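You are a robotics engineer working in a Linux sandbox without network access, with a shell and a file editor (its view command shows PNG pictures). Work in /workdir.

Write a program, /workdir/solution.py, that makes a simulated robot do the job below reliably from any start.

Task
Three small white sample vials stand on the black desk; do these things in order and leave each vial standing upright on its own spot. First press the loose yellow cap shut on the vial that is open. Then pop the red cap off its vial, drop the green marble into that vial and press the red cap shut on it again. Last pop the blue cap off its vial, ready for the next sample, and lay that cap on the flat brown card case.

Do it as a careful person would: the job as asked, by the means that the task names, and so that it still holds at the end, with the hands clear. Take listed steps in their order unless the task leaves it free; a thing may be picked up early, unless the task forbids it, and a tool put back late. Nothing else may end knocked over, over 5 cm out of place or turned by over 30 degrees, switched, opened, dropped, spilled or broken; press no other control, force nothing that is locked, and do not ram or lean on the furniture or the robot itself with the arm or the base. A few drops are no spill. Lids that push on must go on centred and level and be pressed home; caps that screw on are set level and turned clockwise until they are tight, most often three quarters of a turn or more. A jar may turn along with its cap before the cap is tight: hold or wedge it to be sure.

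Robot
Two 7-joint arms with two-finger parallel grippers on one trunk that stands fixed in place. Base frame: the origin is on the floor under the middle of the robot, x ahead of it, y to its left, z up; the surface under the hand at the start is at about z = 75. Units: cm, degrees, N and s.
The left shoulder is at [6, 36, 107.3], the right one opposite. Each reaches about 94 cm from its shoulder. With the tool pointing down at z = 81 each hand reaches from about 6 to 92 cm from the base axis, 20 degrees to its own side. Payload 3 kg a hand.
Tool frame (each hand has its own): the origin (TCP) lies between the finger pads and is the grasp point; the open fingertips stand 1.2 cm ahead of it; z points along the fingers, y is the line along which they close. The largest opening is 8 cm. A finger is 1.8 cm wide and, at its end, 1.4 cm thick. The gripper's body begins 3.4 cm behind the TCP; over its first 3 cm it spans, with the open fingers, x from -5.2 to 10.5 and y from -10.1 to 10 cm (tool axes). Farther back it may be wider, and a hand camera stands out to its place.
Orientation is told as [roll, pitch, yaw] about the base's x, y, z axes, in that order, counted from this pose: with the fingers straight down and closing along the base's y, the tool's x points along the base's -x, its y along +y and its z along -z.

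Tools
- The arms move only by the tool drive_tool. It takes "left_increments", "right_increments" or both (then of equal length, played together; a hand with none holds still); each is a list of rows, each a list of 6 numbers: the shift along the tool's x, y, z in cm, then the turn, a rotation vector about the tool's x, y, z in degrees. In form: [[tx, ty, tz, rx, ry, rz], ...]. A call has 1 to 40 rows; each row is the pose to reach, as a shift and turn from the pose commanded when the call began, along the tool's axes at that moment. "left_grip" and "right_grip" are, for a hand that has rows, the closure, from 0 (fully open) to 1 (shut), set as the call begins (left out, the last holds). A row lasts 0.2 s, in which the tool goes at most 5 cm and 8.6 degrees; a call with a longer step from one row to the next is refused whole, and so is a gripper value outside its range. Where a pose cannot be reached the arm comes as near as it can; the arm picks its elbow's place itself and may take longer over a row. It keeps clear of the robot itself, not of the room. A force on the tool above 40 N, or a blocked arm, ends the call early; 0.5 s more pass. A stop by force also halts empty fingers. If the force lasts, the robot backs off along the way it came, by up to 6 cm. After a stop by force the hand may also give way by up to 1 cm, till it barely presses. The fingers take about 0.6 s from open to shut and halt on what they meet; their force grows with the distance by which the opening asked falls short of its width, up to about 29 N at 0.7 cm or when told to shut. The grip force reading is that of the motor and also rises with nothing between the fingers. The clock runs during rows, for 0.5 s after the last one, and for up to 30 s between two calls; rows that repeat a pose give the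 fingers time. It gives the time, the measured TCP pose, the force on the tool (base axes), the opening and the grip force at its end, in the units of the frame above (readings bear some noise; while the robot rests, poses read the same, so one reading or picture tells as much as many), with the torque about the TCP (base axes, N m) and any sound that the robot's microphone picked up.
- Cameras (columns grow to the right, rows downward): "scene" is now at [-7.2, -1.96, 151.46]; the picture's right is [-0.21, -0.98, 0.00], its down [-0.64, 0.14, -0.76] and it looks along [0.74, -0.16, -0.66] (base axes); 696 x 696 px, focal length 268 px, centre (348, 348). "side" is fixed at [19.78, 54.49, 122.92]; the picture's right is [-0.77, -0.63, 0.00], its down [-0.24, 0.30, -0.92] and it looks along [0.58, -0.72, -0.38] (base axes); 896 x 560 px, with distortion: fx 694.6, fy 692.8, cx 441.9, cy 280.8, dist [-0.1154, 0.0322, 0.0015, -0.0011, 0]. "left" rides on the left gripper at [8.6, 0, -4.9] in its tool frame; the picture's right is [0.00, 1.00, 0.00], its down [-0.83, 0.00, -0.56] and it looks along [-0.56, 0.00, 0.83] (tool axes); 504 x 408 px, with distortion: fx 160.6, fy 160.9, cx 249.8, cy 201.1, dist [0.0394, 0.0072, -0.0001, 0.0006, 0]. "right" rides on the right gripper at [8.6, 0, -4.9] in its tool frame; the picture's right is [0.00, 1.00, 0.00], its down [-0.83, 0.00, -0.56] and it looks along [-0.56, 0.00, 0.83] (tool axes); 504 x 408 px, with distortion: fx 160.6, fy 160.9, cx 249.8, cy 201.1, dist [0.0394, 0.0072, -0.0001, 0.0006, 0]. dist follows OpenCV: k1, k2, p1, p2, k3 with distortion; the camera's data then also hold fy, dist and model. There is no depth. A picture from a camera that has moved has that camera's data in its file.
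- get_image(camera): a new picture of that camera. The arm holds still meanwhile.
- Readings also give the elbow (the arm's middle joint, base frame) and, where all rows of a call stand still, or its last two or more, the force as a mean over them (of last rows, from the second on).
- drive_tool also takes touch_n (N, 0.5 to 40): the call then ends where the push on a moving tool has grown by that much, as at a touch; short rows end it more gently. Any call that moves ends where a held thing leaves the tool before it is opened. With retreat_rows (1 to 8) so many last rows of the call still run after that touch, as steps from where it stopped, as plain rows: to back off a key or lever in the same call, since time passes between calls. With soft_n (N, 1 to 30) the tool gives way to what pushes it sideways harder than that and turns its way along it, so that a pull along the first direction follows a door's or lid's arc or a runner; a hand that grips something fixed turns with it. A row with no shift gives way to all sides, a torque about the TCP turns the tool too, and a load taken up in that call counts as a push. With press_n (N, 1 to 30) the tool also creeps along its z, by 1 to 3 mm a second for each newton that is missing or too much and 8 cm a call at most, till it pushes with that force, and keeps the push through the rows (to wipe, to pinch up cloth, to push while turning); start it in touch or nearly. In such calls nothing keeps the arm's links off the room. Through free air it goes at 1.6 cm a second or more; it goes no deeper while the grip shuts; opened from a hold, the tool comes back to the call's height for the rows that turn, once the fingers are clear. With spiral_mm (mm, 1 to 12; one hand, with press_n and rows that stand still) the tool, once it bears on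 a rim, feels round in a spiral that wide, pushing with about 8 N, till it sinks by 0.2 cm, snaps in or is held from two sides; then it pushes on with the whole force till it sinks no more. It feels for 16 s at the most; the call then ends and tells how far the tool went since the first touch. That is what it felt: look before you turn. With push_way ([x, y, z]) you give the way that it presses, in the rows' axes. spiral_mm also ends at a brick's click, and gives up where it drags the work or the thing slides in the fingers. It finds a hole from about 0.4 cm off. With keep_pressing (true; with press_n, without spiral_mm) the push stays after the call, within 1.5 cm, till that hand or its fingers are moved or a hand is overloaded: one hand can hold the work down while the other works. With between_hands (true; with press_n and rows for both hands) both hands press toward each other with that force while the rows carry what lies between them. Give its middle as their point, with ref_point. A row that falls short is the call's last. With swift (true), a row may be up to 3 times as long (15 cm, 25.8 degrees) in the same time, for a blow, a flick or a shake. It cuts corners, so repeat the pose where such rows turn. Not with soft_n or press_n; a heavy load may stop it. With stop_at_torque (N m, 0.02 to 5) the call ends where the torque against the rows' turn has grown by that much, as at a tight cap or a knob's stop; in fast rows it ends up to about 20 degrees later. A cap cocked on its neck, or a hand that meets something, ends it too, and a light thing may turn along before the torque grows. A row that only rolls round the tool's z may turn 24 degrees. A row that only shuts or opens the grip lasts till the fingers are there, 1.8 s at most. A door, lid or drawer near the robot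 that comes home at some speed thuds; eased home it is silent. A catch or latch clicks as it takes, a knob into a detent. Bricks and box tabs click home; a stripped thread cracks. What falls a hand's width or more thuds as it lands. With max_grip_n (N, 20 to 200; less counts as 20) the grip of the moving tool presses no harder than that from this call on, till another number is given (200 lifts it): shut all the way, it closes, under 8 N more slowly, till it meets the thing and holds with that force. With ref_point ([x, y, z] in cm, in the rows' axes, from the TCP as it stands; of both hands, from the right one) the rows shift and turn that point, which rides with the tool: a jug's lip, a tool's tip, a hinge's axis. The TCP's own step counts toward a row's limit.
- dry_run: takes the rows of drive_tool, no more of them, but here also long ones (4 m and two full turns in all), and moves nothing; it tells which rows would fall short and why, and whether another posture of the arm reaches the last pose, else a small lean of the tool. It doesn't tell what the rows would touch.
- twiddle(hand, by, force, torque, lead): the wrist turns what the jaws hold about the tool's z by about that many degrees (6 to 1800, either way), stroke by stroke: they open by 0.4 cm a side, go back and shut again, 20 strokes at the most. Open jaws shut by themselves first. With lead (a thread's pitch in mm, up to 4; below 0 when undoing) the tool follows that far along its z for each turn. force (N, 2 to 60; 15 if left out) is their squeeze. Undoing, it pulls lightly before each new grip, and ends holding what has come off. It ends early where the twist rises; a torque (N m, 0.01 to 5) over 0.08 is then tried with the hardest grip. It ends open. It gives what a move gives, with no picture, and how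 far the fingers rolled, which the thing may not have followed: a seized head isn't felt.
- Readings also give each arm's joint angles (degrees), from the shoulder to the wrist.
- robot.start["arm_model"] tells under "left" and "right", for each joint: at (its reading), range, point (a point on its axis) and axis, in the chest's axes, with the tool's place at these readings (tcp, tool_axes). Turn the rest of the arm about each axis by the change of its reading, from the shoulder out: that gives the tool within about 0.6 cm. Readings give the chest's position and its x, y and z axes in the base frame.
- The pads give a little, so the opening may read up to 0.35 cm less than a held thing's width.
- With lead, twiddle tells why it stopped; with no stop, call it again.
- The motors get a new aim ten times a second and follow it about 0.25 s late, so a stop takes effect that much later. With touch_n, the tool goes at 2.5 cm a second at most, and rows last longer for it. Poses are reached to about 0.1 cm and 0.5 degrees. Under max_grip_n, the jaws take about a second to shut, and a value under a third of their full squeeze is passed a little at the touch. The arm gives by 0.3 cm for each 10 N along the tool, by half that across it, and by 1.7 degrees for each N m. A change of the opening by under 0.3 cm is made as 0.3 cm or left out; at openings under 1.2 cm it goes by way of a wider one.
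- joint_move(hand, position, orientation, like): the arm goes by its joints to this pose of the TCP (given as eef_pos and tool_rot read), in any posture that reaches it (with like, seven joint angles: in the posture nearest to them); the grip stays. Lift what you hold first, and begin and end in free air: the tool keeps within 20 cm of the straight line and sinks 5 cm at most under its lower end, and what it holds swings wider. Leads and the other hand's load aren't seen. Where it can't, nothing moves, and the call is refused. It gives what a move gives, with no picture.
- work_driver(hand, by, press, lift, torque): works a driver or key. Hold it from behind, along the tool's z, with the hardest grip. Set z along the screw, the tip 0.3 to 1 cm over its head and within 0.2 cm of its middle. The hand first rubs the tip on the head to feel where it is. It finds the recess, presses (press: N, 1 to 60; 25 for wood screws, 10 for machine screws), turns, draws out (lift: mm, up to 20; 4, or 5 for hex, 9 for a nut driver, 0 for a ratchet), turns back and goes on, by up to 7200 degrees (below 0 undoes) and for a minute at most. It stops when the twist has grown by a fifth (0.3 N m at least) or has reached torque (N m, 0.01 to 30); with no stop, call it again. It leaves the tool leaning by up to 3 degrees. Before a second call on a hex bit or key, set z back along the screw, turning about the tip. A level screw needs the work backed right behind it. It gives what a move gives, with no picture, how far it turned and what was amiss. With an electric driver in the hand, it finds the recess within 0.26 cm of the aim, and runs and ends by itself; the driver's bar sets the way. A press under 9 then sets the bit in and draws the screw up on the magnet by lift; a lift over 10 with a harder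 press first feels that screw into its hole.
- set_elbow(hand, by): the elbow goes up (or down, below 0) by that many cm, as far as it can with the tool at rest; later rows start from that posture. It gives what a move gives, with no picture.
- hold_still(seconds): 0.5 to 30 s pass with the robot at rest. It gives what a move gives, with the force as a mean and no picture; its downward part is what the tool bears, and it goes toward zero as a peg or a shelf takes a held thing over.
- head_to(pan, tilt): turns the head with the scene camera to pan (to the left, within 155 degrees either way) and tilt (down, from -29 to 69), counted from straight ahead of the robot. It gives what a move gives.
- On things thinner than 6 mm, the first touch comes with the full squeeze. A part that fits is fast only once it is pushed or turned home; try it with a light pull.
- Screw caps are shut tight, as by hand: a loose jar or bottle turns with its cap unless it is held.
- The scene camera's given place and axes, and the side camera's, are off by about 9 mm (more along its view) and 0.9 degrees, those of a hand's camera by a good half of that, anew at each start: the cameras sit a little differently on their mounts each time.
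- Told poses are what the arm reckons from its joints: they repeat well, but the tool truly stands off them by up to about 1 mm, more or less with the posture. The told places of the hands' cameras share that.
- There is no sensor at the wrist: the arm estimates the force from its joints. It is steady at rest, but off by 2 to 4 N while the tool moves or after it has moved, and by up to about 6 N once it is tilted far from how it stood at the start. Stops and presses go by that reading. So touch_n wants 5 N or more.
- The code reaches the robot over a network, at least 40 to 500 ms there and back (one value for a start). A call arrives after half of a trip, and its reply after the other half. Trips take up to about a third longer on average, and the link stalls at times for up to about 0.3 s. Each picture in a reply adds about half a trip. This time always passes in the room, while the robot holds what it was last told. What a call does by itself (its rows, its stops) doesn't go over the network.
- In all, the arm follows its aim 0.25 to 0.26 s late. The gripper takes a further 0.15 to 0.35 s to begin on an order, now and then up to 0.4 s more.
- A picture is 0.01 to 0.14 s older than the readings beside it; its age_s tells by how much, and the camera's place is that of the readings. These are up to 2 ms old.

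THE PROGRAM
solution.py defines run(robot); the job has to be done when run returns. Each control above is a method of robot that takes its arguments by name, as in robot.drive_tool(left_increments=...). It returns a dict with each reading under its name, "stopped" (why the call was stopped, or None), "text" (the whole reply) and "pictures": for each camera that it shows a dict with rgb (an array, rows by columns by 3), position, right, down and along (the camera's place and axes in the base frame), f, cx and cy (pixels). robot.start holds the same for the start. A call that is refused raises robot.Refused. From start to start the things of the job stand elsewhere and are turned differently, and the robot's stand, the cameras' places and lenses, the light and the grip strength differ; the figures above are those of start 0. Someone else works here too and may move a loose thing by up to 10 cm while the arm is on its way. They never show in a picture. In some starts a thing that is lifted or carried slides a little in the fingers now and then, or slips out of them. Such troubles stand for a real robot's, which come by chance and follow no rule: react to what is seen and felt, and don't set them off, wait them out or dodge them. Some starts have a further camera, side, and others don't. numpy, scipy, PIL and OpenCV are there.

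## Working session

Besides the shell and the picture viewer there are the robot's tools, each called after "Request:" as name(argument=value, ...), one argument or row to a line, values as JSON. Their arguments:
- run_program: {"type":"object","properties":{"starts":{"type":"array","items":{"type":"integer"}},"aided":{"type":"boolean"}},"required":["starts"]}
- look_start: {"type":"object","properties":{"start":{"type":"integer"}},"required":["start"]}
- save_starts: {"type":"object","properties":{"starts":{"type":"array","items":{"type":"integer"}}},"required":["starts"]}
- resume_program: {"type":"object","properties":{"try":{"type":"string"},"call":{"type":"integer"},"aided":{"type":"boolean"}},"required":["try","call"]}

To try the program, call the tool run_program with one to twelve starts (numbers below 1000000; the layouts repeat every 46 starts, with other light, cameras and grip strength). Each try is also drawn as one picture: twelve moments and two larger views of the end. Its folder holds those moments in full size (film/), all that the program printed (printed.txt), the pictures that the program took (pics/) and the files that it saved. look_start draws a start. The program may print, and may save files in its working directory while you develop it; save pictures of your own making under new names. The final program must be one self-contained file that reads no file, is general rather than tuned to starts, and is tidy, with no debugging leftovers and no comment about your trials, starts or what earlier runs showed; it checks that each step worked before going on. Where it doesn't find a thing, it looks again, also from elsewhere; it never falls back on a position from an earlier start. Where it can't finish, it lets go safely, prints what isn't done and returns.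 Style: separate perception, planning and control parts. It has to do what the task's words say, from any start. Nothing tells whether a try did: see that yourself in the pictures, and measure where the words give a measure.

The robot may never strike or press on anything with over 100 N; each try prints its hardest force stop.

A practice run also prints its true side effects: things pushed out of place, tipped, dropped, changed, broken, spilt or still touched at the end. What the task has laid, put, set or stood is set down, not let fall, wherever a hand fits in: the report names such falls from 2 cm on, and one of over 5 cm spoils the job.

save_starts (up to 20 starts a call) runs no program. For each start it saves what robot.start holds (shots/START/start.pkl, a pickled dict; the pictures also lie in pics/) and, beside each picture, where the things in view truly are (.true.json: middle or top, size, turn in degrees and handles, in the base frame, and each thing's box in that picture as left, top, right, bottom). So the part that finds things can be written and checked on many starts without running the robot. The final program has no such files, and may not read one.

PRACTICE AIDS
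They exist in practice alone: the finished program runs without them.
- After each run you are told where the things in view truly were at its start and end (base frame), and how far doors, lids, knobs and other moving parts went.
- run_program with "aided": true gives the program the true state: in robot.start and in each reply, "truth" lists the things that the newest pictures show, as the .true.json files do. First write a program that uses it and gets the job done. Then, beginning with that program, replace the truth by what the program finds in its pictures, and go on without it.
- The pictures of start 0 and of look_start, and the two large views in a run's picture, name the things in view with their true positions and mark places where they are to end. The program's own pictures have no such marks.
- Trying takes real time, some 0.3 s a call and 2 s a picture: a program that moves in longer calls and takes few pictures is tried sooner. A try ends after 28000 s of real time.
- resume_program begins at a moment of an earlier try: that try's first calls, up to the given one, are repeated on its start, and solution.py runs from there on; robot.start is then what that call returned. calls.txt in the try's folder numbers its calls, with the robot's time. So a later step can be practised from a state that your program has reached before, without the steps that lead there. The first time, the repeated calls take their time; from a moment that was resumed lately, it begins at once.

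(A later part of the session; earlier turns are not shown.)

Request:
run_program(
  starts=[13,27,25,17,11,0,1,2,3,4,5],
  aided=true,
)

```text
start 13: the program crashed; ended at 9 s after 6 calls; force stops 0; side effects: none; picture: runs/016_start13/film.png
truly, at the start (base frame, cm): sample vial middle [62.9, -12.0, 77.0], turned -135.0 degrees; sample vial middle [71.4, 6.4, 77.0], turned -135.0 degrees; marble middle [88.0, -0.9, 75.8], turned 60.0 degrees; sample top [71.4, 6.4, 75.4], turned -135.0 degrees; sample vial middle [64.0, -1.8, 77.0], turned -135.0 degrees; card case middle [75.9, -2.8, 75.6], turned -76.0 degrees; tablet wake button middle [45.6, -38.0, 94.9], slid to -0.0 (shut 0.0, open 0.3); tablet middle [46.6, -30.3, 85.1], turned -121.0 degrees; monitor middle [85.2, -25.2, 98.2], turned -137.0 degrees; sample vial lid middle [71.4, 6.4, 79.5], turned -135.0 degrees; sample vial lid middle [64.0, -1.8, 79.5], turned -135.0 degrees; monitor power button middle [74.5, -26.9, 76.5], slid to -0.0 (shut 0.0, open 0.3); skate helmet middle [85.9, 36.4, 81.7], turned -135.0 degrees; sample vial lid middle [71.4, -12.0, 75.4], turned -135.0 degrees
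truly, at the end (base frame, cm): sample vial middle [62.9, -12.0, 77.0], turned -135.0 degrees; sample vial middle [71.4, 6.4, 77.0], turned -135.0 degrees; marble middle [88.0, -0.9, 75.8], turned 60.0 degrees; sample top [71.4, 6.4, 75.4], turned -135.0 degrees; sample vial middle [64.0, -1.8, 77.0], turned -135.0 degrees; card case middle [75.9, -2.8, 75.6], turned -76.0 degrees; tablet wake button middle [45.6, -38.0, 94.9], slid to -0.0 (shut 0.0, open 0.3); sample vial lid middle [71.4, 6.4, 79.5], turned -135.0 degrees; sample vial lid middle [64.0, -1.8, 79.5], turned -135.0 degrees; tablet middle [46.6, -30.3, 85.1], turned -121.0 degrees; monitor middle [85.2, -25.2, 98.2], turned -137.0 degrees; sample vial lid middle [71.4, -12.0, 75.4], turned -135.0 degrees; computer backup button middle [106.6, 4.8, 92.2], slid to -0.0 (shut 0.0, open 0.3); monitor power button middle [74.5, -26.9, 76.5], slid to -0.0 (shut 0.0, open 0.3); skate helmet middle [85.9, 36.4, 81.7], turned -135.0 degrees; monitor video lead middle [102.1, -19.8, 78.4]
truly, parts that move: tablet wake button slides from 0 (shut) to 3 (open) mm: -0 at the start, -0 to -0 on the way, -0 at the end; monitor power button slides from 0 (shut) to 3 (open) mm: -0 at the start, -0 to -0 on the way, -0 at the end; computer backup button slides from 0 (shut) to 3 (open) mm: -0 at the start, -0 to -0 on the way, -0 at the end; computer power button slides from 0 (shut) to 3 (open) mm: -0 at the start, -0 to -0 on the way, -0 at the end
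Traceback (most recent call last):
  File "solution.py", line 1733, in run
    job.look = spied; job.run()
                      ~~~~~~~^^
  File "solution.py", line 1670, in run
    if not self.achieve(step):
           ~~~~~~~~~~~~^^^^^^
  File "solution.py", line 1662, in achieve
    if not step.done() and not self.attempt(lambda: self.perform(step)):
                               ~~~~~~~~~~~~^^^^^^^^^^^^^^^^^^^^^^^^^^^^
  File "solution.py", line 1646, in attempt
    action()
    ~~~~~~^^
  File "solution.py", line 1662, in <lambda>
    if not step.done() and not self.attempt(lambda: self.perform(step)):
                                                    ~~~~~~~~~~~~^^^^^^
  File "solution.py", line 1658, in perform
    step.action()
    ~~~~~~~~~~~^^
  File "solution.py", line 1415, in survey
    self.overlook()
    ~~~~~~~~~~~~~^^
  File "solution.py", line 1409, in overlook
    self.look_from(hand, self.scene.middle(), view)
    ~~~~~~~~~~~~~~^^^^^^^^^^^^^^^^^^^^^^^^^^^^^^^^^
  File "solution.py", line 1403, in look_from
    return self.look(hand)
           ~~~~~~~~~^^^^^^
  File "solution.py", line 1720, in spied
    seen = look(hand); r = spy.image
  File "solution.py", line 1391, in look
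    picture = self.driver.photograph(hand)
  File "solution.py", line 1242, in photograph
    self.order(self.robot.get_image, {}, camera=hand)
    ~~~~~~~~~~^^^^^^^^^^^^^^^^^^^^^^^^^^^^^^^^^^^^^^^
  File "solution.py", line 1239, in order
    self.note(readings, aims)
    ~~~~~~~~~^^^^^^^^^^^^^^^^
  File "solution.py", line 1212, in note
    self.postures.update({hand: np.array(readings[f"{hand}_joint angles"]) for hand in HANDS})
                                         ~~~~~~~~^^^^^^^^^^^^^^^^^^^^^^^^
KeyError: 'left_joint angles'

start 27: the program crashed; ended at 10 s after 6 calls; force stops 0; side effects: none; picture: runs/016_start27/film.png
truly, at the start (base frame, cm): sample vial middle [62.9, -4.9, 77.0], turned -135.0 degrees; sample vial middle [71.4, 13.4, 77.0], turned -135.0 degrees; marble middle [74.5, 20.1, 75.8], turned -45.0 degrees; sample top [71.4, 13.4, 75.4], turned -135.0 degrees; sample vial middle [64.0, 5.3, 77.0], turned -135.0 degrees; card case middle [82.0, 3.3, 75.6], turned -71.0 degrees; tablet wake button middle [45.6, -30.9, 94.9], slid to -0.0 (shut 0.0, open 0.3); monitor middle [85.2, -18.1, 98.2], turned -137.0 degrees; tablet middle [46.6, -23.3, 85.1], turned -121.0 degrees; sample vial lid middle [71.4, 13.4, 79.5], turned -135.0 degrees; monitor power button middle [74.5, -19.8, 76.5], slid to -0.0 (shut 0.0, open 0.3); sample vial lid middle [64.0, 5.3, 79.5], turned -135.0 degrees; sample vial lid middle [71.4, -4.9, 75.4], turned -135.0 degrees; skate helmet middle [85.9, 43.5, 81.7], turned -135.0 degrees
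truly, at the end (base frame, cm): sample vial middle [62.9, -4.9, 77.0], turned -135.0 degrees; sample vial middle [71.4, 13.4, 77.0], turned -135.0 degrees; marble middle [74.5, 20.1, 75.8], turned -45.0 degrees; sample top [71.4, 13.4, 75.4], turned -135.0 degrees; sample vial middle [64.0, 5.3, 77.0], turned -135.0 degrees; card case middle [82.0, 3.3, 75.6], turned -71.0 degrees; tablet wake button middle [45.6, -30.9, 94.9], slid to -0.0 (shut 0.0, open 0.3); sample vial lid middle [71.4, 13.4, 79.5], turned -135.0 degrees; sample vial lid middle [64.0, 5.3, 79.5], turned -135.0 degrees; tablet middle [46.6, -23.3, 85.1], turned -121.0 degrees; sample vial lid middle [71.4, -4.9, 75.4], turned -135.0 degrees; monitor middle [85.2, -18.1, 98.2], turned -137.0 degrees; computer backup button middle [106.6, 11.9, 92.2], slid to -0.0 (shut 0.0, open 0.3); skate helmet middle [85.9, 43.5, 81.7], turned -135.0 degrees; monitor power button middle [74.5, -19.8, 76.5], slid to -0.0 (shut 0.0, open 0.3)
truly, parts that move: tablet wake button slides from 0 (shut) to 3 (open) mm: -0 at the start, -0 to -0 on the way, -0 at the end; monitor power button slides from 0 (shut) to 3 (open) mm: -0 at the start, -0 to -0 on the way, -0 at the end; computer backup button slides from 0 (shut) to 3 (open) mm: -0 at the start, -0 to -0 on the way, -0 at the end
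Traceback (most recent call last):
  File "solution.py", line 1733, in run
    job.look = spied; job.run()
                      ~~~~~~~^^
  File "solution.py", line 1670, in run
    if not self.achieve(step):
           ~~~~~~~~~~~~^^^^^^
  File "solution.py", line 1662, in achieve
    if not step.done() and not self.attempt(lambda: self.perform(step)):
                               ~~~~~~~~~~~~^^^^^^^^^^^^^^^^^^^^^^^^^^^^
  File "solution.py", line 1646, in attempt
    action()
    ~~~~~~^^
  File "solution.py", line 1662, in <lambda>
    if not step.done() and not self.attempt(lambda: self.perform(step)):
                                                    ~~~~~~~~~~~~^^^^^^
  File "solution.py", line 1658, in perform
    step.action()
    ~~~~~~~~~~~^^
  File "solution.py", line 1415, in survey
    self.overlook()
    ~~~~~~~~~~~~~^^
  File "solution.py", line 1409, in overlook
    self.look_from(hand, self.scene.middle(), view)
    ~~~~~~~~~~~~~~^^^^^^^^^^^^^^^^^^^^^^^^^^^^^^^^^
  File "solution.py", line 1403, in look_from
    return self.look(hand)
           ~~~~~~~~~^^^^^^
  File "solution.py", line 1720, in spied
    seen = look(hand); r = spy.image
  File "solution.py", line 1391, in look
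    picture = self.driver.photograph(hand)
  File "solution.py", line 1242, in photograph
    self.order(self.robot.get_image, {}, camera=hand)
    ~~~~~~~~~~^^^^^^^^^^^^^^^^^^^^^^^^^^^^^^^^^^^^^^^
  File "solution.py", line 1239, in order
    self.note(readings, aims)
    ~~~~~~~~~^^^^^^^^^^^^^^^^
  File "solution.py", line 1212, in note
    self.postures.update({hand: np.array(readings[f"{hand}_joint angles"]) for hand in HANDS})
                                         ~~~~~~~~^^^^^^^^^^^^^^^^^^^^^^^^
KeyError: 'left_joint angles'

start 25: the program crashed; ended at 13 s after 7 calls; force stops 0; side effects: none; picture: runs/016_start25/film.png
truly, at the start (base frame, cm): sample vial middle [62.9, -19.1, 77.0], turned -135.0 degrees; sample vial middle [71.4, -0.7, 77.0], turned -135.0 degrees; marble middle [66.8, -6.1, 75.8], turned -137.0 degrees; sample top [71.4, -0.7, 75.4], turned -135.0 degrees; sample vial middle [64.0, -8.8, 77.0], turned -135.0 degrees; card case middle [80.6, -14.0, 75.6], turned 124.0 degrees; monitor middle [85.2, -32.2, 98.2], turned -137.0 degrees; tablet wake button middle [45.6, -45.0, 94.9], slid to -0.0 (shut 0.0, open 0.3); tablet middle [46.6, -37.4, 85.1], turned -121.0 degrees; sample vial lid middle [71.4, -0.7, 79.5], turned -135.0 degrees; monitor power button middle [74.5, -34.0, 76.5], slid to -0.0 (shut 0.0, open 0.3); sample vial lid middle [64.0, -8.8, 79.5], turned -135.0 degrees; skate helmet middle [85.9, 29.4, 81.7], turned -135.0 degrees; sample vial lid middle [71.4, -19.1, 75.4], turned -135.0 degrees; old phone middle [90.5, 28.3, 133.6], turned -120.0 degrees; spiky ball middle [80.8, 47.6, 78.2], turned -135.0 degrees
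truly, at the end (base frame, cm): sample vial middle [62.9, -19.1, 77.0], turned -135.0 degrees; sample vial middle [71.4, -0.7, 77.0], turned -135.0 degrees; marble middle [66.8, -6.1, 75.8], turned -137.0 degrees; sample top [71.4, -0.7, 75.4], turned -135.0 degrees; sample vial middle [64.0, -8.8, 77.0], turned -135.0 degrees; card case middle [80.6, -14.0, 75.6], turned 124.0 degrees; tablet wake button middle [45.6, -45.0, 94.9], slid to -0.0 (shut 0.0, open 0.3); sample vial lid middle [71.4, -0.7, 79.5], turned -135.0 degrees; sample vial lid middle [64.0, -8.8, 79.5], turned -135.0 degrees; tablet middle [46.6, -37.4, 85.1], turned -121.0 degrees; sample vial lid middle [71.4, -19.1, 75.4], turned -135.0 degrees; monitor middle [85.2, -32.2, 98.2], turned -137.0 degrees; computer backup button middle [106.6, -2.2, 92.2], slid to -0.0 (shut 0.0, open 0.3); monitor power button middle [74.5, -34.0, 76.5], slid to -0.0 (shut 0.0, open 0.3); skate helmet middle [85.9, 29.4, 81.7], turned -135.0 degrees
truly, parts that move: tablet wake button slides from 0 (shut) to 3 (open) mm: -0 at the start, -0 to -0 on the way, -0 at the end; monitor power button slides from 0 (shut) to 3 (open) mm: -0 at the start, -0 to -0 on the way, -0 at the end; computer backup button slides from 0 (shut) to 3 (open) mm: -0 at the start, -0 to -0 on the way, -0 at the end
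Traceback (most recent call last):
  File "solution.py", line 1733, in run
    job.look = spied; job.run()
                      ~~~~~~~^^
  File "solution.py", line 1670, in run
    if not self.achieve(step):
           ~~~~~~~~~~~~^^^^^^
  File "solution.py", line 1662, in achieve
    if not step.done() and not self.attempt(lambda: self.perform(step)):
                               ~~~~~~~~~~~~^^^^^^^^^^^^^^^^^^^^^^^^^^^^
  File "solution.py", line 1646, in attempt
    action()
    ~~~~~~^^
  File "solution.py", line 1662, in <lambda>
    if not step.done() and not self.attempt(lambda: self.perform(step)):
                                                    ~~~~~~~~~~~~^^^^^^
  File "solution.py", line 1658, in perform
    step.action()
    ~~~~~~~~~~~^^
  File "solution.py", line 1415, in survey
    self.overlook()
    ~~~~~~~~~~~~~^^
  File "solution.py", line 1409, in overlook
    self.look_from(hand, self.scene.middle(), view)
    ~~~~~~~~~~~~~~^^^^^^^^^^^^^^^^^^^^^^^^^^^^^^^^^
  File "solution.py", line 1403, in look_from
    return self.look(hand)
           ~~~~~~~~~^^^^^^
  File "solution.py", line 1720, in spied
    seen = look(hand); r = spy.image
  File "solution.py", line 1391, in look
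    picture = self.driver.photograph(hand)
  File "solution.py", line 1242, in photograph
    self.order(self.robot.get_image, {}, camera=hand)
    ~~~~~~~~~~^^^^^^^^^^^^^^^^^^^^^^^^^^^^^^^^^^^^^^^
  File "solution.py", line 1239, in order
    self.note(readings, aims)
    ~~~~~~~~~^^^^^^^^^^^^^^^^
  File "solution.py", line 1212, in note
    self.postures.update({hand: np.array(readings[f"{hand}_joint angles"]) for hand in HANDS})
                                         ~~~~~~~~^^^^^^^^^^^^^^^^^^^^^^^^
KeyError: 'left_joint angles'

start 17: the program crashed; ended at 8 s after 6 calls; force stops 0; side effects: none; picture: runs/016_start17/film.png
truly, at the start (base frame, cm): sample vial middle [62.9, -12.0, 77.0], turned -135.0 degrees; sample vial middle [71.4, 6.4, 77.0], turned -135.0 degrees; marble middle [69.4, -2.7, 75.8], turned -160.0 degrees; sample top [71.4, 6.4, 75.4], turned -135.0 degrees; sample vial middle [64.0, -1.8, 77.0], turned -135.0 degrees; card case middle [77.5, 0.9, 75.6], turned -45.0 degrees; tablet wake button middle [45.6, -37.9, 94.9], slid to -0.0 (shut 0.0, open 0.3); tablet middle [46.6, -30.3, 85.1], turned -121.0 degrees; monitor middle [85.2, -25.1, 98.2], turned -137.0 degrees; sample vial lid middle [71.4, 6.4, 79.5], turned -135.0 degrees; sample vial lid middle [64.0, -1.8, 79.5], turned -135.0 degrees; monitor power button middle [74.5, -26.9, 76.5], slid to -0.0 (shut 0.0, open 0.3); sample vial lid middle [71.4, -12.0, 75.4], turned -135.0 degrees; skate helmet middle [85.9, 36.4, 81.7], turned -135.0 degrees
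truly, at the end (base frame, cm): sample vial middle [62.9, -12.0, 77.0], turned -135.0 degrees; sample vial middle [71.4, 6.4, 77.0], turned -135.0 degrees; marble middle [69.4, -2.7, 75.8], turned -160.0 degrees; sample top [71.4, 6.4, 75.4], turned -135.0 degrees; sample vial middle [64.0, -1.8, 77.0], turned -135.0 degrees; card case middle [77.5, 0.9, 75.6], turned -45.0 degrees; tablet wake button middle [45.6, -37.9, 94.9], slid to -0.0 (shut 0.0, open 0.3); sample vial lid middle [64.0, -1.8, 79.5], turned -135.0 degrees; sample vial lid middle [71.4, 6.4, 79.5], turned -135.0 degrees; tablet middle [46.6, -30.3, 85.1], turned -121.0 degrees; sample vial lid middle [71.4, -12.0, 75.4], turned -135.0 degrees; monitor middle [85.2, -25.1, 98.2], turned -137.0 degrees; monitor power button middle [74.5, -26.9, 76.5], slid to -0.0 (shut 0.0, open 0.3); computer backup button middle [106.6, 4.8, 92.2], slid to -0.0 (shut 0.0, open 0.3); skate helmet middle [85.9, 36.4, 81.7], turned -135.0 degrees
truly, parts that move: tablet wake button slides from 0 (shut) to 3 (open) mm: -0 at the start, -0 to -0 on the way, -0 at the end; monitor power button slides from 0 (shut) to 3 (open) mm: -0 at the start, -0 to -0 on the way, -0 at the end; computer backup button slides from 0 (shut) to 3 (open) mm: -0 at the start, -0 to -0 on the way, -0 at the end
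Traceback (most recent call last):
  File "solution.py", line 1733, in run
    job.look = spied; job.run()
                      ~~~~~~~^^
  File "solution.py", line 1670, in run
    if not self.achieve(step):
           ~~~~~~~~~~~~^^^^^^
  File "solution.py", line 1662, in achieve
    if not step.done() and not self.attempt(lambda: self.perform(step)):
                               ~~~~~~~~~~~~^^^^^^^^^^^^^^^^^^^^^^^^^^^^
  File "solution.py", line 1646, in attempt
    action()
    ~~~~~~^^
  File "solution.py", line 1662, in <lambda>
    if not step.done() and not self.attempt(lambda: self.perform(step)):
                                                    ~~~~~~~~~~~~^^^^^^
  File "solution.py", line 1658, in perform
    step.action()
    ~~~~~~~~~~~^^
  File "solution.py", line 1415, in survey
    self.overlook()
    ~~~~~~~~~~~~~^^
  File "solution.py", line 1409, in overlook
    self.look_from(hand, self.scene.middle(), view)
    ~~~~~~~~~~~~~~^^^^^^^^^^^^^^^^^^^^^^^^^^^^^^^^^
  File "solution.py", line 1403, in look_from
    return self.look(hand)
           ~~~~~~~~~^^^^^^
  File "solution.py", line 1720, in spied
    seen = look(hand); r = spy.image
  File "solution.py", line 1391, in look
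    picture = self.driver.photograph(hand)
  File "solution.py", line 1242, in photograph
    self.order(self.robot.get_image, {}, camera=hand)
    ~~~~~~~~~~^^^^^^^^^^^^^^^^^^^^^^^^^^^^^^^^^^^^^^^
  File "solution.py", line 1239, in order
    self.note(readings, aims)
    ~~~~~~~~~^^^^^^^^^^^^^^^^
  File "solution.py", line 1212, in note
    self.postures.update({hand: np.array(readings[f"{hand}_joint angles"]) for hand in HANDS})
                                         ~~~~~~~~^^^^^^^^^^^^^^^^^^^^^^^^
KeyError: 'left_joint angles'

start 11: the program crashed; ended at 10 s after 6 calls; force stops 0; side effects: none; picture: runs/016_start11/film.png
truly, at the start (base frame, cm): sample vial middle [66.5, -15.6, 77.0], turned -135.0 degrees; sample vial middle [75.0, 2.8, 77.0], turned -135.0 degrees; marble middle [75.8, 7.6, 75.8], turned -72.0 degrees; sample top [75.0, 2.8, 75.4], turned -135.0 degrees; sample vial middle [67.5, -5.3, 77.0], turned -135.0 degrees; card case middle [77.5, -8.2, 75.6], turned -143.0 degrees; tablet wake button middle [49.2, -41.5, 94.9], slid to -0.0 (shut 0.0, open 0.3); tablet middle [50.1, -33.9, 85.1], turned -121.0 degrees; sample vial lid middle [75.0, 2.8, 79.5], turned -135.0 degrees; sample vial lid middle [67.5, -5.3, 79.5], turned -135.0 degrees; monitor middle [88.7, -28.7, 98.2], turned -137.0 degrees; monitor power button middle [78.0, -30.4, 76.5], slid to -0.0 (shut 0.0, open 0.3); sample vial lid middle [75.0, -15.6, 75.4], turned -135.0 degrees; skate helmet middle [89.4, 32.9, 81.7], turned -135.0 degrees; old phone middle [94.0, 31.8, 133.6], turned -120.0 degrees
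truly, at the end (base frame, cm): sample vial middle [66.5, -15.6, 77.0], turned -135.0 degrees; sample vial middle [75.0, 2.8, 77.0], turned -135.0 degrees; marble middle [75.8, 7.6, 75.8], turned -72.0 degrees; sample top [75.0, 2.8, 75.4], turned -135.0 degrees; sample vial middle [67.5, -5.3, 77.0], turned -135.0 degrees; card case middle [77.5, -8.2, 75.6], turned -143.0 degrees; tablet wake button middle [49.2, -41.5, 94.9], slid to -0.0 (shut 0.0, open 0.3); sample vial lid middle [75.0, 2.8, 79.5], turned -135.0 degrees; sample vial lid middle [67.5, -5.3, 79.5], turned -135.0 degrees; tablet middle [50.1, -33.9, 85.1], turned -121.0 degrees; sample vial lid middle [75.0, -15.6, 75.4], turned -135.0 degrees; monitor middle [88.7, -28.7, 98.2], turned -137.0 degrees; skate helmet middle [89.4, 32.9, 81.7], turned -135.0 degrees; computer backup button middle [110.2, 1.3, 92.2], slid to -0.0 (shut 0.0, open 0.3)
truly, parts that move: tablet wake button slides from 0 (shut) to 3 (open) mm: -0 at the start, -0 to -0 on the way, -0 at the end; monitor power button slides from 0 (shut) to 3 (open) mm: -0 at the start, -0 to -0 on the way, -0 at the end; computer backup button slides from 0 (shut) to 3 (open) mm: -0 at the start, -0 to -0 on the way, -0 at the end
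Traceback (most recent call last):
  File "solution.py", line 1733, in run
    job.look = spied; job.run()
                      ~~~~~~~^^
  File "solution.py", line 1670, in run
    if not self.achieve(step):
           ~~~~~~~~~~~~^^^^^^
  File "solution.py", line 1662, in achieve
    if not step.done() and not self.attempt(lambda: self.perform(step)):
                               ~~~~~~~~~~~~^^^^^^^^^^^^^^^^^^^^^^^^^^^^
  File "solution.py", line 1646, in attempt
    action()
    ~~~~~~^^
  File "solution.py", line 1662, in <lambda>
    if not step.done() and not self.attempt(lambda: self.perform(step)):
                                                    ~~~~~~~~~~~~^^^^^^
  File "solution.py", line 1658, in perform
    step.action()
    ~~~~~~~~~~~^^
  File "solution.py", line 1415, in survey
    self.overlook()
    ~~~~~~~~~~~~~^^
  File "solution.py", line 1409, in overlook
    self.look_from(hand, self.scene.middle(), view)
    ~~~~~~~~~~~~~~^^^^^^^^^^^^^^^^^^^^^^^^^^^^^^^^^
  File "solution.py", line 1403, in look_from
    return self.look(hand)
           ~~~~~~~~~^^^^^^
  File "solution.py", line 1720, in spied
    seen = look(hand); r = spy.image
  File "solution.py", line 1391, in look
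    picture = self.driver.photograph(hand)
  File "solution.py", line 1242, in photograph
    self.order(self.robot.get_image, {}, camera=hand)
    ~~~~~~~~~~^^^^^^^^^^^^^^^^^^^^^^^^^^^^^^^^^^^^^^^
  File "solution.py", line 1239, in order
    self.note(readings, aims)
    ~~~~~~~~~^^^^^^^^^^^^^^^^
  File "solution.py", line 1212, in note
    self.postures.update({hand: np.array(readings[f"{hand}_joint angles"]) for hand in HANDS})
                                         ~~~~~~~~^^^^^^^^^^^^^^^^^^^^^^^^
KeyError: 'left_joint angles'

start 0: the program crashed; ended at 9 s after 6 calls; force stops 0; side effects: none; picture: runs/016_start0/film.png
truly, at the start (base frame, cm): sample vial middle [66.5, -8.5, 77.0], turned -135.0 degrees; sample vial middle [75.0, 9.9, 77.0], turned -135.0 degrees; marble middle [89.2, 16.4, 75.8], turned 146.0 degrees; sample top [75.0, 9.9, 75.4], turned -135.0 degrees; sample vial middle [67.5, 1.8, 77.0], turned -135.0 degrees; card case middle [86.1, -0.8, 75.6], turned -106.0 degrees; tablet wake button middle [49.2, -34.4, 94.9], slid to -0.0 (shut 0.0, open 0.3); tablet middle [50.1, -26.8, 85.1], turned -121.0 degrees; sample vial lid middle [75.0, 9.9, 79.5], turned -135.0 degrees; sample vial lid middle [67.5, 1.8, 79.5], turned -135.0 degrees; monitor middle [88.7, -21.6, 98.2], turned -137.0 degrees; skate helmet middle [89.4, 40.0, 81.7], turned -135.0 degrees; monitor power button middle [78.0, -23.4, 76.5], slid to -0.0 (shut 0.0, open 0.3); sample vial lid middle [75.0, -8.5, 75.4], turned -135.0 degrees
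truly, at the end (base frame, cm): sample vial middle [66.5, -8.5, 77.0], turned -135.0 degrees; sample vial middle [75.0, 9.9, 77.0], turned -135.0 degrees; marble middle [89.2, 16.4, 75.8], turned 146.0 degrees; sample top [75.0, 9.9, 75.4], turned -135.0 degrees; sample vial middle [67.5, 1.8, 77.0], turned -135.0 degrees; card case middle [86.1, -0.8, 75.6], turned -106.0 degrees; tablet wake button middle [49.2, -34.4, 94.9], slid to -0.0 (shut 0.0, open 0.3); sample vial lid middle [75.0, 9.9, 79.5], turned -135.0 degrees; tablet middle [50.1, -26.8, 85.1], turned -121.0 degrees; sample vial lid middle [67.5, 1.8, 79.5], turned -135.0 degrees; monitor middle [88.7, -21.6, 98.2], turned -137.0 degrees; sample vial lid middle [75.0, -8.5, 75.4], turned -135.0 degrees; skate helmet middle [89.4, 40.0, 81.7], turned -135.0 degrees; computer power button middle [115.1, 19.0, 92.3], slid to -0.0 (shut 0.0, open 0.3); monitor power button middle [78.0, -23.4, 76.5], slid to -0.0 (shut 0.0, open 0.3); old phone middle [94.0, 38.9, 133.6], turned -120.0 degrees
truly, parts that move: tablet wake button slides from 0 (shut) to 3 (open) mm: -0 at the start, -0 to -0 on the way, -0 at the end; monitor power button slides from 0 (shut) to 3 (open) mm: -0 at the start, -0 to -0 on the way, -0 at the end; computer backup button slides from 0 (shut) to 3 (open) mm: -0 at the start, -0 to -0 on the way, -0 at the end; computer power button slides from 0 (shut) to 3 (open) mm: -0 at the start, -0 to -0 on the way, -0 at the end
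Traceback (most recent call last):
  File "solution.py", line 1733, in run
    job.look = spied; job.run()
                      ~~~~~~~^^
  File "solution.py", line 1670, in run
    if not self.achieve(step):
           ~~~~~~~~~~~~^^^^^^
  File "solution.py", line 1662, in achieve
    if not step.done() and not self.attempt(lambda: self.perform(step)):
                               ~~~~~~~~~~~~^^^^^^^^^^^^^^^^^^^^^^^^^^^^
  File "solution.py", line 1646, in attempt
    action()
    ~~~~~~^^
  File "solution.py", line 1662, in <lambda>
    if not step.done() and not self.attempt(lambda: self.perform(step)):
                                                    ~~~~~~~~~~~~^^^^^^
  File "solution.py", line 1658, in perform
    step.action()
    ~~~~~~~~~~~^^
  File "solution.py", line 1415, in survey
    self.overlook()
    ~~~~~~~~~~~~~^^
  File "solution.py", line 1409, in overlook
    self.look_from(hand, self.scene.middle(), view)
    ~~~~~~~~~~~~~~^^^^^^^^^^^^^^^^^^^^^^^^^^^^^^^^^
  File "solution.py", line 1403, in look_from
    return self.look(hand)
           ~~~~~~~~~^^^^^^
  File "solution.py", line 1720, in spied
    seen = look(hand); r = spy.image
  File "solution.py", line 1391, in look
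    picture = self.driver.photograph(hand)
  File "solution.py", line 1242, in photograph
    self.order(self.robot.get_image, {}, camera=hand)
    ~~~~~~~~~~^^^^^^^^^^^^^^^^^^^^^^^^^^^^^^^^^^^^^^^
  File "solution.py", line 1239, in order
    self.note(readings, aims)
    ~~~~~~~~~^^^^^^^^^^^^^^^^
  File "solution.py", line 1212, in note
    self.postures.update({hand: np.array(readings[f"{hand}_joint angles"]) for hand in HANDS})
                                         ~~~~~~~~^^^^^^^^^^^^^^^^^^^^^^^^
KeyError: 'left_joint angles'

start 1: the program crashed; ended at 8 s after 5 calls; force stops 0; side effects: none; picture: runs/016_start1/film.png
truly, at the start (base frame, cm): sample vial middle [62.9, -12.0, 77.0], turned -135.0 degrees; sample vial middle [71.4, 6.4, 77.0], turned -135.0 degrees; marble middle [70.8, 0.9, 75.8], turned -169.0 degrees; sample top [71.4, 6.4, 75.4], turned -135.0 degrees; sample vial middle [64.0, -1.8, 77.0], turned -135.0 degrees; card case middle [77.6, -4.3, 75.6], turned 9.0 degrees; tablet wake button middle [45.6, -38.0, 94.9], slid to -0.0 (shut 0.0, open 0.3); tablet middle [46.6, -30.3, 85.1], turned -121.0 degrees; sample vial lid middle [71.4, 6.4, 79.5], turned -135.0 degrees; sample vial lid middle [64.0, -1.8, 79.5], turned -135.0 degrees; monitor middle [85.2, -25.2, 98.2], turned -137.0 degrees; monitor power button middle [74.5, -26.9, 76.5], slid to -0.0 (shut 0.0, open 0.3); sample vial lid middle [71.4, -12.0, 75.4], turned -135.0 degrees
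truly, at the end (base frame, cm): sample vial middle [62.9, -12.0, 77.0], turned -135.0 degrees; sample vial middle [71.4, 6.4, 77.0], turned -135.0 degrees; marble middle [70.8, 0.9, 75.8], turned -169.0 degrees; sample top [71.4, 6.4, 75.4], turned -135.0 degrees; sample vial middle [64.0, -1.8, 77.0], turned -135.0 degrees; card case middle [77.6, -4.3, 75.6], turned 9.0 degrees; tablet wake button middle [45.6, -38.0, 94.9], slid to -0.0 (shut 0.0, open 0.3); sample vial lid middle [64.0, -1.8, 79.5], turned -135.0 degrees; sample vial lid middle [71.4, 6.4, 79.5], turned -135.0 degrees; tablet middle [46.6, -30.3, 85.1], turned -121.0 degrees; sample vial lid middle [71.4, -12.0, 75.4], turned -135.0 degrees; monitor middle [85.2, -25.2, 98.2], turned -137.0 degrees; monitor power button middle [74.5, -26.9, 76.5], slid to -0.0 (shut 0.0, open 0.3); computer backup button middle [106.6, 4.8, 92.2], slid to -0.0 (shut 0.0, open 0.3); skate helmet middle [85.9, 36.4, 81.7], turned -135.0 degrees
truly, parts that move: tablet wake button slides from 0 (shut) to 3 (open) mm: -0 at the start, -0 to -0 on the way, -0 at the end; monitor power button slides from 0 (shut) to 3 (open) mm: -0 at the start, -0 to -0 on the way, -0 at the end; computer backup button slides from 0 (shut) to 3 (open) mm: -0 at the start, -0 to -0 on the way, -0 at the end
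Traceback (most recent call last):
  File "solution.py", line 1733, in run
    job.look = spied; job.run()
                      ~~~~~~~^^
  File "solution.py", line 1670, in run
    if not self.achieve(step):
           ~~~~~~~~~~~~^^^^^^
  File "solution.py", line 1662, in achieve
    if not step.done() and not self.attempt(lambda: self.perform(step)):
                               ~~~~~~~~~~~~^^^^^^^^^^^^^^^^^^^^^^^^^^^^
  File "solution.py", line 1646, in attempt
    action()
    ~~~~~~^^
  File "solution.py", line 1662, in <lambda>
    if not step.done() and not self.attempt(lambda: self.perform(step)):
                                                    ~~~~~~~~~~~~^^^^^^
  File "solution.py", line 1658, in perform
    step.action()
    ~~~~~~~~~~~^^
  File "solution.py", line 1415, in survey
    self.overlook()
    ~~~~~~~~~~~~~^^
  File "solution.py", line 1409, in overlook
    self.look_from(hand, self.scene.middle(), view)
    ~~~~~~~~~~~~~~^^^^^^^^^^^^^^^^^^^^^^^^^^^^^^^^^
  File "solution.py", line 1403, in look_from
    return self.look(hand)
           ~~~~~~~~~^^^^^^
  File "solution.py", line 1720, in spied
    seen = look(hand); r = spy.image
  File "solution.py", line 1391, in look
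    picture = self.driver.photograph(hand)
  File "solution.py", line 1242, in photograph
    self.order(self.robot.get_image, {}, camera=hand)
    ~~~~~~~~~~^^^^^^^^^^^^^^^^^^^^^^^^^^^^^^^^^^^^^^^
  File "solution.py", line 1239, in order
    self.note(readings, aims)
    ~~~~~~~~~^^^^^^^^^^^^^^^^
  File "solution.py", line 1212, in note
    self.postures.update({hand: np.array(readings[f"{hand}_joint angles"]) for hand in HANDS})
                                         ~~~~~~~~^^^^^^^^^^^^^^^^^^^^^^^^
KeyError: 'left_joint angles'

start 2: the program crashed; ended at 11 s after 6 calls; force stops 0; side effects: none; picture: runs/016_start2/film.png
truly, at the start (base frame, cm): sample vial middle [62.9, -12.0, 77.0], turned -135.0 degrees; sample vial middle [71.4, 6.4, 77.0], turned -135.0 degrees; marble middle [80.5, 13.9, 75.8], turned -101.0 degrees; sample top [71.4, 6.4, 75.4], turned -135.0 degrees; sample vial middle [64.0, -1.8, 77.0], turned -135.0 degrees; card case middle [83.6, 5.2, 75.6], turned 73.0 degrees; tablet wake button middle [45.6, -37.9, 94.9], slid to -0.0 (shut 0.0, open 0.3); tablet middle [46.6, -30.3, 85.1], turned -121.0 degrees; sample vial lid middle [64.0, -1.8, 79.5], turned -135.0 degrees; monitor middle [85.2, -25.1, 98.2], turned -137.0 degrees; sample vial lid middle [71.4, 6.4, 79.5], turned -135.0 degrees; sample vial lid middle [71.4, -12.0, 75.4], turned -135.0 degrees; monitor power button middle [74.5, -26.9, 76.5], slid to -0.0 (shut 0.0, open 0.3); skate helmet middle [85.9, 36.4, 81.7], turned -135.0 degrees
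truly, at the end (base frame, cm): sample vial middle [62.9, -12.0, 77.0], turned -135.0 degrees; sample vial middle [71.4, 6.4, 77.0], turned -135.0 degrees; marble middle [80.5, 13.9, 75.8], turned -101.0 degrees; sample top [71.4, 6.4, 75.4], turned -135.0 degrees; sample vial middle [64.0, -1.8, 77.0], turned -135.0 degrees; card case middle [83.6, 5.2, 75.6], turned 73.0 degrees; tablet wake button middle [45.6, -37.9, 94.9], slid to -0.0 (shut 0.0, open 0.3); sample vial lid middle [71.4, 6.4, 79.5], turned -135.0 degrees; tablet middle [46.6, -30.3, 85.1], turned -121.0 degrees; sample vial lid middle [64.0, -1.8, 79.5], turned -135.0 degrees; sample vial lid middle [71.4, -12.0, 75.4], turned -135.0 degrees; monitor middle [85.2, -25.1, 98.2], turned -137.0 degrees; skate helmet middle [85.9, 36.4, 81.7], turned -135.0 degrees; computer power button middle [111.6, 15.4, 92.3], slid to -0.0 (shut 0.0, open 0.3)
truly, parts that move: tablet wake button slides from 0 (shut) to 3 (open) mm: -0 at the start, -0 to -0 on the way, -0 at the end; monitor power button slides from 0 (shut) to 3 (open) mm: -0 at the start, -0 to -0 on the way, -0 at the end; computer backup button slides from 0 (shut) to 3 (open) mm: -0 at the start, -0 to -0 on the way, -0 at the end; computer power button slides from 0 (shut) to 3 (open) mm: -0 at the start, -0 to -0 on the way, -0 at the end
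Traceback (most recent call last):
  File "solution.py", line 1733, in run
    job.look = spied; job.run()
                      ~~~~~~~^^
  File "solution.py", line 1670, in run
    if not self.achieve(step):
           ~~~~~~~~~~~~^^^^^^
  File "solution.py", line 1662, in achieve
    if not step.done() and not self.attempt(lambda: self.perform(step)):
                               ~~~~~~~~~~~~^^^^^^^^^^^^^^^^^^^^^^^^^^^^
  File "solution.py", line 1646, in attempt
    action()
    ~~~~~~^^
  File "solution.py", line 1662, in <lambda>
    if not step.done() and not self.attempt(lambda: self.perform(step)):
                                                    ~~~~~~~~~~~~^^^^^^
  File "solution.py", line 1658, in perform
    step.action()
    ~~~~~~~~~~~^^
  File "solution.py", line 1415, in survey
    self.overlook()
    ~~~~~~~~~~~~~^^
  File "solution.py", line 1409, in overlook
    self.look_from(hand, self.scene.middle(), view)
    ~~~~~~~~~~~~~~^^^^^^^^^^^^^^^^^^^^^^^^^^^^^^^^^
  File "solution.py", line 1403, in look_from
    return self.look(hand)
           ~~~~~~~~~^^^^^^
  File "solution.py", line 1720, in spied
    seen = look(hand); r = spy.image
  File "solution.py", line 1391, in look
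    picture = self.driver.photograph(hand)
  File "solution.py", line 1242, in photograph
    self.order(self.robot.get_image, {}, camera=hand)
    ~~~~~~~~~~^^^^^^^^^^^^^^^^^^^^^^^^^^^^^^^^^^^^^^^
  File "solution.py", line 1239, in order
    self.note(readings, aims)
    ~~~~~~~~~^^^^^^^^^^^^^^^^
  File "solution.py", line 1212, in note
    self.postures.update({hand: np.array(readings[f"{hand}_joint angles"]) for hand in HANDS})
                                         ~~~~~~~~^^^^^^^^^^^^^^^^^^^^^^^^
KeyError: 'left_joint angles'

start 3: the program crashed; ended at 9 s after 6 calls; force stops 0; side effects: none; picture: runs/016_start3/film.png
truly, at the start (base frame, cm): sample vial middle [62.9, -12.0, 77.0], turned -135.0 degrees; sample vial middle [71.4, 6.4, 77.0], turned -135.0 degrees; marble middle [89.8, 6.8, 75.8], turned -65.0 degrees; sample top [71.4, 6.4, 75.4], turned -135.0 degrees; sample vial middle [64.0, -1.8, 77.0], turned -135.0 degrees; card case middle [78.9, 0.3, 75.6], turned -95.0 degrees; tablet wake button middle [45.6, -38.0, 94.9], slid to -0.0 (shut 0.0, open 0.3); tablet middle [46.6, -30.3, 85.1], turned -121.0 degrees; monitor middle [85.2, -25.2, 98.2], turned -137.0 degrees; sample vial lid middle [64.0, -1.8, 79.5], turned -135.0 degrees; sample vial lid middle [71.4, 6.4, 79.5], turned -135.0 degrees; sample vial lid middle [71.4, -12.0, 75.4], turned -135.0 degrees; monitor power button middle [74.5, -26.9, 76.5], slid to -0.0 (shut 0.0, open 0.3)
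truly, at the end (base frame, cm): sample vial middle [62.9, -12.0, 77.0], turned -135.0 degrees; sample vial middle [71.4, 6.4, 77.0], turned -135.0 degrees; marble middle [89.8, 6.8, 75.8], turned -65.0 degrees; sample top [71.4, 6.4, 75.4], turned -135.0 degrees; sample vial middle [64.0, -1.8, 77.0], turned -135.0 degrees; card case middle [78.9, 0.3, 75.6], turned -95.0 degrees; tablet wake button middle [45.6, -38.0, 94.9], slid to -0.0 (shut 0.0, open 0.3); sample vial lid middle [71.4, 6.4, 79.5], turned -135.0 degrees; tablet middle [46.6, -30.3, 85.1], turned -121.0 degrees; sample vial lid middle [64.0, -1.8, 79.5], turned -135.0 degrees; monitor middle [85.2, -25.2, 98.2], turned -137.0 degrees; sample vial lid middle [71.4, -12.0, 75.4], turned -135.0 degrees; computer backup button middle [106.6, 4.8, 92.2], slid to -0.0 (shut 0.0, open 0.3); computer power button middle [111.6, 15.4, 92.3], slid to -0.0 (shut 0.0, open 0.3); monitor power button middle [74.5, -26.9, 76.5], slid to -0.0 (shut 0.0, open 0.3); skate helmet middle [85.9, 36.4, 81.7], turned -135.0 degrees
truly, parts that move: tablet wake button slides from 0 (shut) to 3 (open) mm: -0 at the start, -0 to -0 on the way, -0 at the end; monitor power button slides from 0 (shut) to 3 (open) mm: -0 at the start, -0 to -0 on the way, -0 at the end; computer backup button slides from 0 (shut) to 3 (open) mm: -0 at the start, -0 to -0 on the way, -0 at the end; computer power button slides from 0 (shut) to 3 (open) mm: -0 at the start, -0 to -0 on the way, -0 at the end
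Traceback (most recent call last):
  File "solution.py", line 1733, in run
    job.look = spied; job.run()
                      ~~~~~~~^^
  File "solution.py", line 1670, in run
    if not self.achieve(step):
           ~~~~~~~~~~~~^^^^^^
  File "solution.py", line 1662, in achieve
    if not step.done() and not self.attempt(lambda: self.perform(step)):
                               ~~~~~~~~~~~~^^^^^^^^^^^^^^^^^^^^^^^^^^^^
  File "solution.py", line 1646, in attempt
    action()
    ~~~~~~^^
  File "solution.py", line 1662, in <lambda>
    if not step.done() and not self.attempt(lambda: self.perform(step)):
                                                    ~~~~~~~~~~~~^^^^^^
  File "solution.py", line 1658, in perform
    step.action()
    ~~~~~~~~~~~^^
  File "solution.py", line 1415, in survey
    self.overlook()
    ~~~~~~~~~~~~~^^
  File "solution.py", line 1409, in overlook
    self.look_from(hand, self.scene.middle(), view)
    ~~~~~~~~~~~~~~^^^^^^^^^^^^^^^^^^^^^^^^^^^^^^^^^
  File "solution.py", line 1403, in look_from
    return self.look(hand)
           ~~~~~~~~~^^^^^^
  File "solution.py", line 1720, in spied
    seen = look(hand); r = spy.image
  File "solution.py", line 1391, in look
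    picture = self.driver.photograph(hand)
  File "solution.py", line 1242, in photograph
    self.order(self.robot.get_image, {}, camera=hand)
    ~~~~~~~~~~^^^^^^^^^^^^^^^^^^^^^^^^^^^^^^^^^^^^^^^
  File "solution.py", line 1239, in order
    self.note(readings, aims)
    ~~~~~~~~~^^^^^^^^^^^^^^^^
  File "solution.py", line 1212, in note
    self.postures.update({hand: np.array(readings[f"{hand}_joint angles"]) for hand in HANDS})
                                         ~~~~~~~~^^^^^^^^^^^^^^^^^^^^^^^^
KeyError: 'left_joint angles'

start 4: the program crashed; ended at 13 s after 7 calls; force stops 0; side effects: none; picture: runs/016_start4/film.png
truly, at the start (base frame, cm): sample vial middle [66.5, -15.5, 77.0], turned -135.0 degrees; sample vial middle [75.0, 2.8, 77.0], turned -135.0 degrees; marble middle [81.0, 7.7, 75.8], turned 152.0 degrees; sample top [75.0, 2.8, 75.4], turned -135.0 degrees; sample vial middle [67.5, -5.3, 77.0], turned -135.0 degrees; card case middle [78.3, -5.9, 75.6], turned -13.0 degrees; tablet wake button middle [49.2, -41.5, 94.9], slid to -0.0 (shut 0.0, open 0.3); tablet middle [50.1, -33.9, 85.1], turned -121.0 degrees; monitor middle [88.7, -28.7, 98.2], turned -137.0 degrees; monitor power button middle [78.0, -30.4, 76.5], slid to -0.0 (shut 0.0, open 0.3); sample vial lid middle [75.0, 2.8, 79.5], turned -135.0 degrees; sample vial lid middle [75.0, -15.5, 75.4], turned -135.0 degrees; sample vial lid middle [67.5, -5.3, 79.5], turned -135.0 degrees; old phone middle [94.0, 31.8, 133.6], turned -120.0 degrees
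truly, at the end (base frame, cm): sample vial middle [66.5, -15.5, 77.0], turned -135.0 degrees; sample vial middle [75.0, 2.8, 77.0], turned -135.0 degrees; marble middle [81.0, 7.7, 75.8], turned 152.0 degrees; sample top [75.0, 2.8, 75.4], turned -135.0 degrees; sample vial middle [67.5, -5.3, 77.0], turned -135.0 degrees; card case middle [78.3, -5.9, 75.6], turned -13.0 degrees; tablet wake button middle [49.2, -41.5, 94.9], slid to -0.0 (shut 0.0, open 0.3); sample vial lid middle [75.0, 2.8, 79.5], turned -135.0 degrees; sample vial lid middle [67.5, -5.3, 79.5], turned -135.0 degrees; tablet middle [50.1, -33.9, 85.1], turned -121.0 degrees; sample vial lid middle [75.0, -15.5, 75.4], turned -135.0 degrees; monitor middle [88.7, -28.7, 98.2], turned -137.0 degrees; computer backup button middle [110.2, 1.3, 92.2], slid to -0.0 (shut 0.0, open 0.3); skate helmet middle [89.4, 32.9, 81.7], turned -135.0 degrees; monitor power button middle [78.0, -30.4, 76.5], slid to -0.0 (shut 0.0, open 0.3)
truly, parts that move: tablet wake button slides from 0 (shut) to 3 (open) mm: -0 at the start, -0 to -0 on the way, -0 at the end; monitor power button slides from 0 (shut) to 3 (open) mm: -0 at the start, -0 to -0 on the way, -0 at the end; computer backup button slides from 0 (shut) to 3 (open) mm: -0 at the start, -0 to -0 on the way, -0 at the end; computer power button slides from 0 (shut) to 3 (open) mm: -0 at the start, -0 to -0 on the way, -0 at the end
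Traceback (most recent call last):
  File "solution.py", line 1733, in run
    job.look = spied; job.run()
                      ~~~~~~~^^
  File "solution.py", line 1670, in run
    if not self.achieve(step):
           ~~~~~~~~~~~~^^^^^^
  File "solution.py", line 1662, in achieve
    if not step.done() and not self.attempt(lambda: self.perform(step)):
                               ~~~~~~~~~~~~^^^^^^^^^^^^^^^^^^^^^^^^^^^^
  File "solution.py", line 1646, in attempt
    action()
    ~~~~~~^^
  File "solution.py", line 1662, in <lambda>
    if not step.done() and not self.attempt(lambda: self.perform(step)):
                                                    ~~~~~~~~~~~~^^^^^^
  File "solution.py", line 1658, in perform
    step.action()
    ~~~~~~~~~~~^^
  File "solution.py", line 1415, in survey
    self.overlook()
    ~~~~~~~~~~~~~^^
  File "solution.py", line 1409, in overlook
    self.look_from(hand, self.scene.middle(), view)
    ~~~~~~~~~~~~~~^^^^^^^^^^^^^^^^^^^^^^^^^^^^^^^^^
  File "solution.py", line 1403, in look_from
    return self.look(hand)
           ~~~~~~~~~^^^^^^
  File "solution.py", line 1720, in spied
    seen = look(hand); r = spy.image
  File "solution.py", line 1391, in look
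    picture = self.driver.photograph(hand)
  File "solution.py", line 1242, in photograph
    self.order(self.robot.get_image, {}, camera=hand)
    ~~~~~~~~~~^^^^^^^^^^^^^^^^^^^^^^^^^^^^^^^^^^^^^^^
  File "solution.py", line 1239, in order
    self.note(readings, aims)
    ~~~~~~~~~^^^^^^^^^^^^^^^^
  File "solution.py", line 1212, in note
    self.postures.update({hand: np.array(readings[f"{hand}_joint angles"]) for hand in HANDS})
                                         ~~~~~~~~^^^^^^^^^^^^^^^^^^^^^^^^
KeyError: 'left_joint angles'

start 5: the program crashed; ended at 8 s after 5 calls; force stops 0; side effects: none; picture: runs/016_start5/film.png
truly, at the start (base frame, cm): sample vial middle [66.5, -15.6, 77.0], turned -135.0 degrees; sample vial middle [75.0, 2.8, 77.0], turned -135.0 degrees; marble middle [83.4, 15.3, 75.8], turned -164.0 degrees; sample top [75.0, 2.8, 75.4], turned -135.0 degrees; sample vial middle [67.5, -5.3, 77.0], turned -135.0 degrees; card case middle [81.5, -11.0, 75.6], turned -97.0 degrees; tablet wake button middle [49.2, -41.5, 94.9], slid to -0.0 (shut 0.0, open 0.3); tablet middle [50.1, -33.9, 85.1], turned -121.0 degrees; sample vial lid middle [67.5, -5.3, 79.5], turned -135.0 degrees; monitor middle [88.7, -28.7, 98.2], turned -137.0 degrees; sample vial lid middle [75.0, 2.8, 79.5], turned -135.0 degrees; sample vial lid middle [75.0, -15.6, 75.4], turned -135.0 degrees; skate helmet middle [89.4, 32.9, 81.7], turned -135.0 degrees; monitor power button middle [78.0, -30.4, 76.5], slid to -0.0 (shut 0.0, open 0.3); old phone middle [94.0, 31.8, 133.6], turned -120.0 degrees
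truly, at the end (base frame, cm): sample vial middle [66.5, -15.6, 77.0], turned -135.0 degrees; sample vial middle [75.0, 2.8, 77.0], turned -135.0 degrees; marble middle [83.4, 15.3, 75.8], turned -164.0 degrees; sample top [75.0, 2.8, 75.4], turned -135.0 degrees; sample vial middle [67.5, -5.3, 77.0], turned -135.0 degrees; card case middle [81.5, -11.0, 75.6], turned -97.0 degrees; tablet wake button middle [49.2, -41.5, 94.9], slid to -0.0 (shut 0.0, open 0.3); sample vial lid middle [75.0, 2.8, 79.5], turned -135.0 degrees; tablet middle [50.1, -33.9, 85.1], turned -121.0 degrees; sample vial lid middle [67.5, -5.3, 79.5], turned -135.0 degrees; sample vial lid middle [75.0, -15.6, 75.4], turned -135.0 degrees; skate helmet middle [89.4, 32.9, 81.7], turned -135.0 degrees; monitor middle [88.7, -28.7, 98.2], turned -137.0 degrees; computer backup button middle [110.2, 1.3, 92.2], slid to -0.0 (shut 0.0, open 0.3); old phone middle [94.0, 31.8, 133.6], turned -120.0 degrees; computer power button middle [115.1, 11.9, 92.3], slid to -0.0 (shut 0.0, open 0.3)
truly, parts that move: tablet wake button slides from 0 (shut) to 3 (open) mm: -0 at the start, -0 to -0 on the way, -0 at the end; monitor power button slides from 0 (shut) to 3 (open) mm: -0 at the start, -0 to -0 on the way, -0 at the end; computer backup button slides from 0 (shut) to 3 (open) mm: -0 at the start, -0 to -0 on the way, -0 at the end; computer power button slides from 0 (shut) to 3 (open) mm: -0 at the start, -0 to -0 on the way, -0 at the end
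Traceback (most recent call last):
  File "solution.py", line 1733, in run
    job.look = spied; job.run()
                      ~~~~~~~^^
  File "solution.py", line 1670, in run
    if not self.achieve(step):
           ~~~~~~~~~~~~^^^^^^
  File "solution.py", line 1662, in achieve
    if not step.done() and not self.attempt(lambda: self.perform(step)):
                               ~~~~~~~~~~~~^^^^^^^^^^^^^^^^^^^^^^^^^^^^
  File "solution.py", line 1646, in attempt
    action()
    ~~~~~~^^
  File "solution.py", line 1662, in <lambda>
    if not step.done() and not self.attempt(lambda: self.perform(step)):
                                                    ~~~~~~~~~~~~^^^^^^
  File "solution.py", line 1658, in perform
    step.action()
    ~~~~~~~~~~~^^
  File "solution.py", line 1415, in survey
    self.overlook()
    ~~~~~~~~~~~~~^^
  File "solution.py", line 1409, in overlook
    self.look_from(hand, self.scene.middle(), view)
    ~~~~~~~~~~~~~~^^^^^^^^^^^^^^^^^^^^^^^^^^^^^^^^^
  File "solution.py", line 1403, in look_from
    return self.look(hand)
           ~~~~~~~~~^^^^^^
  File "solution.py", line 1720, in spied
    seen = look(hand); r = spy.image
  File "solution.py", line 1391, in look
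    picture = self.driver.photograph(hand)
  File "solution.py", line 1242, in photograph
    self.order(self.robot.get_image, {}, camera=hand)
    ~~~~~~~~~~^^^^^^^^^^^^^^^^^^^^^^^^^^^^^^^^^^^^^^^
  File "solution.py", line 1239, in order
    self.note(readings, aims)
    ~~~~~~~~~^^^^^^^^^^^^^^^^
  File "solution.py", line 1212, in note
    self.postures.update({hand: np.array(readings[f"{hand}_joint angles"]) for hand in HANDS})
                                         ~~~~~~~~^^^^^^^^^^^^^^^^^^^^^^^^
KeyError: 'left_joint angles'
```

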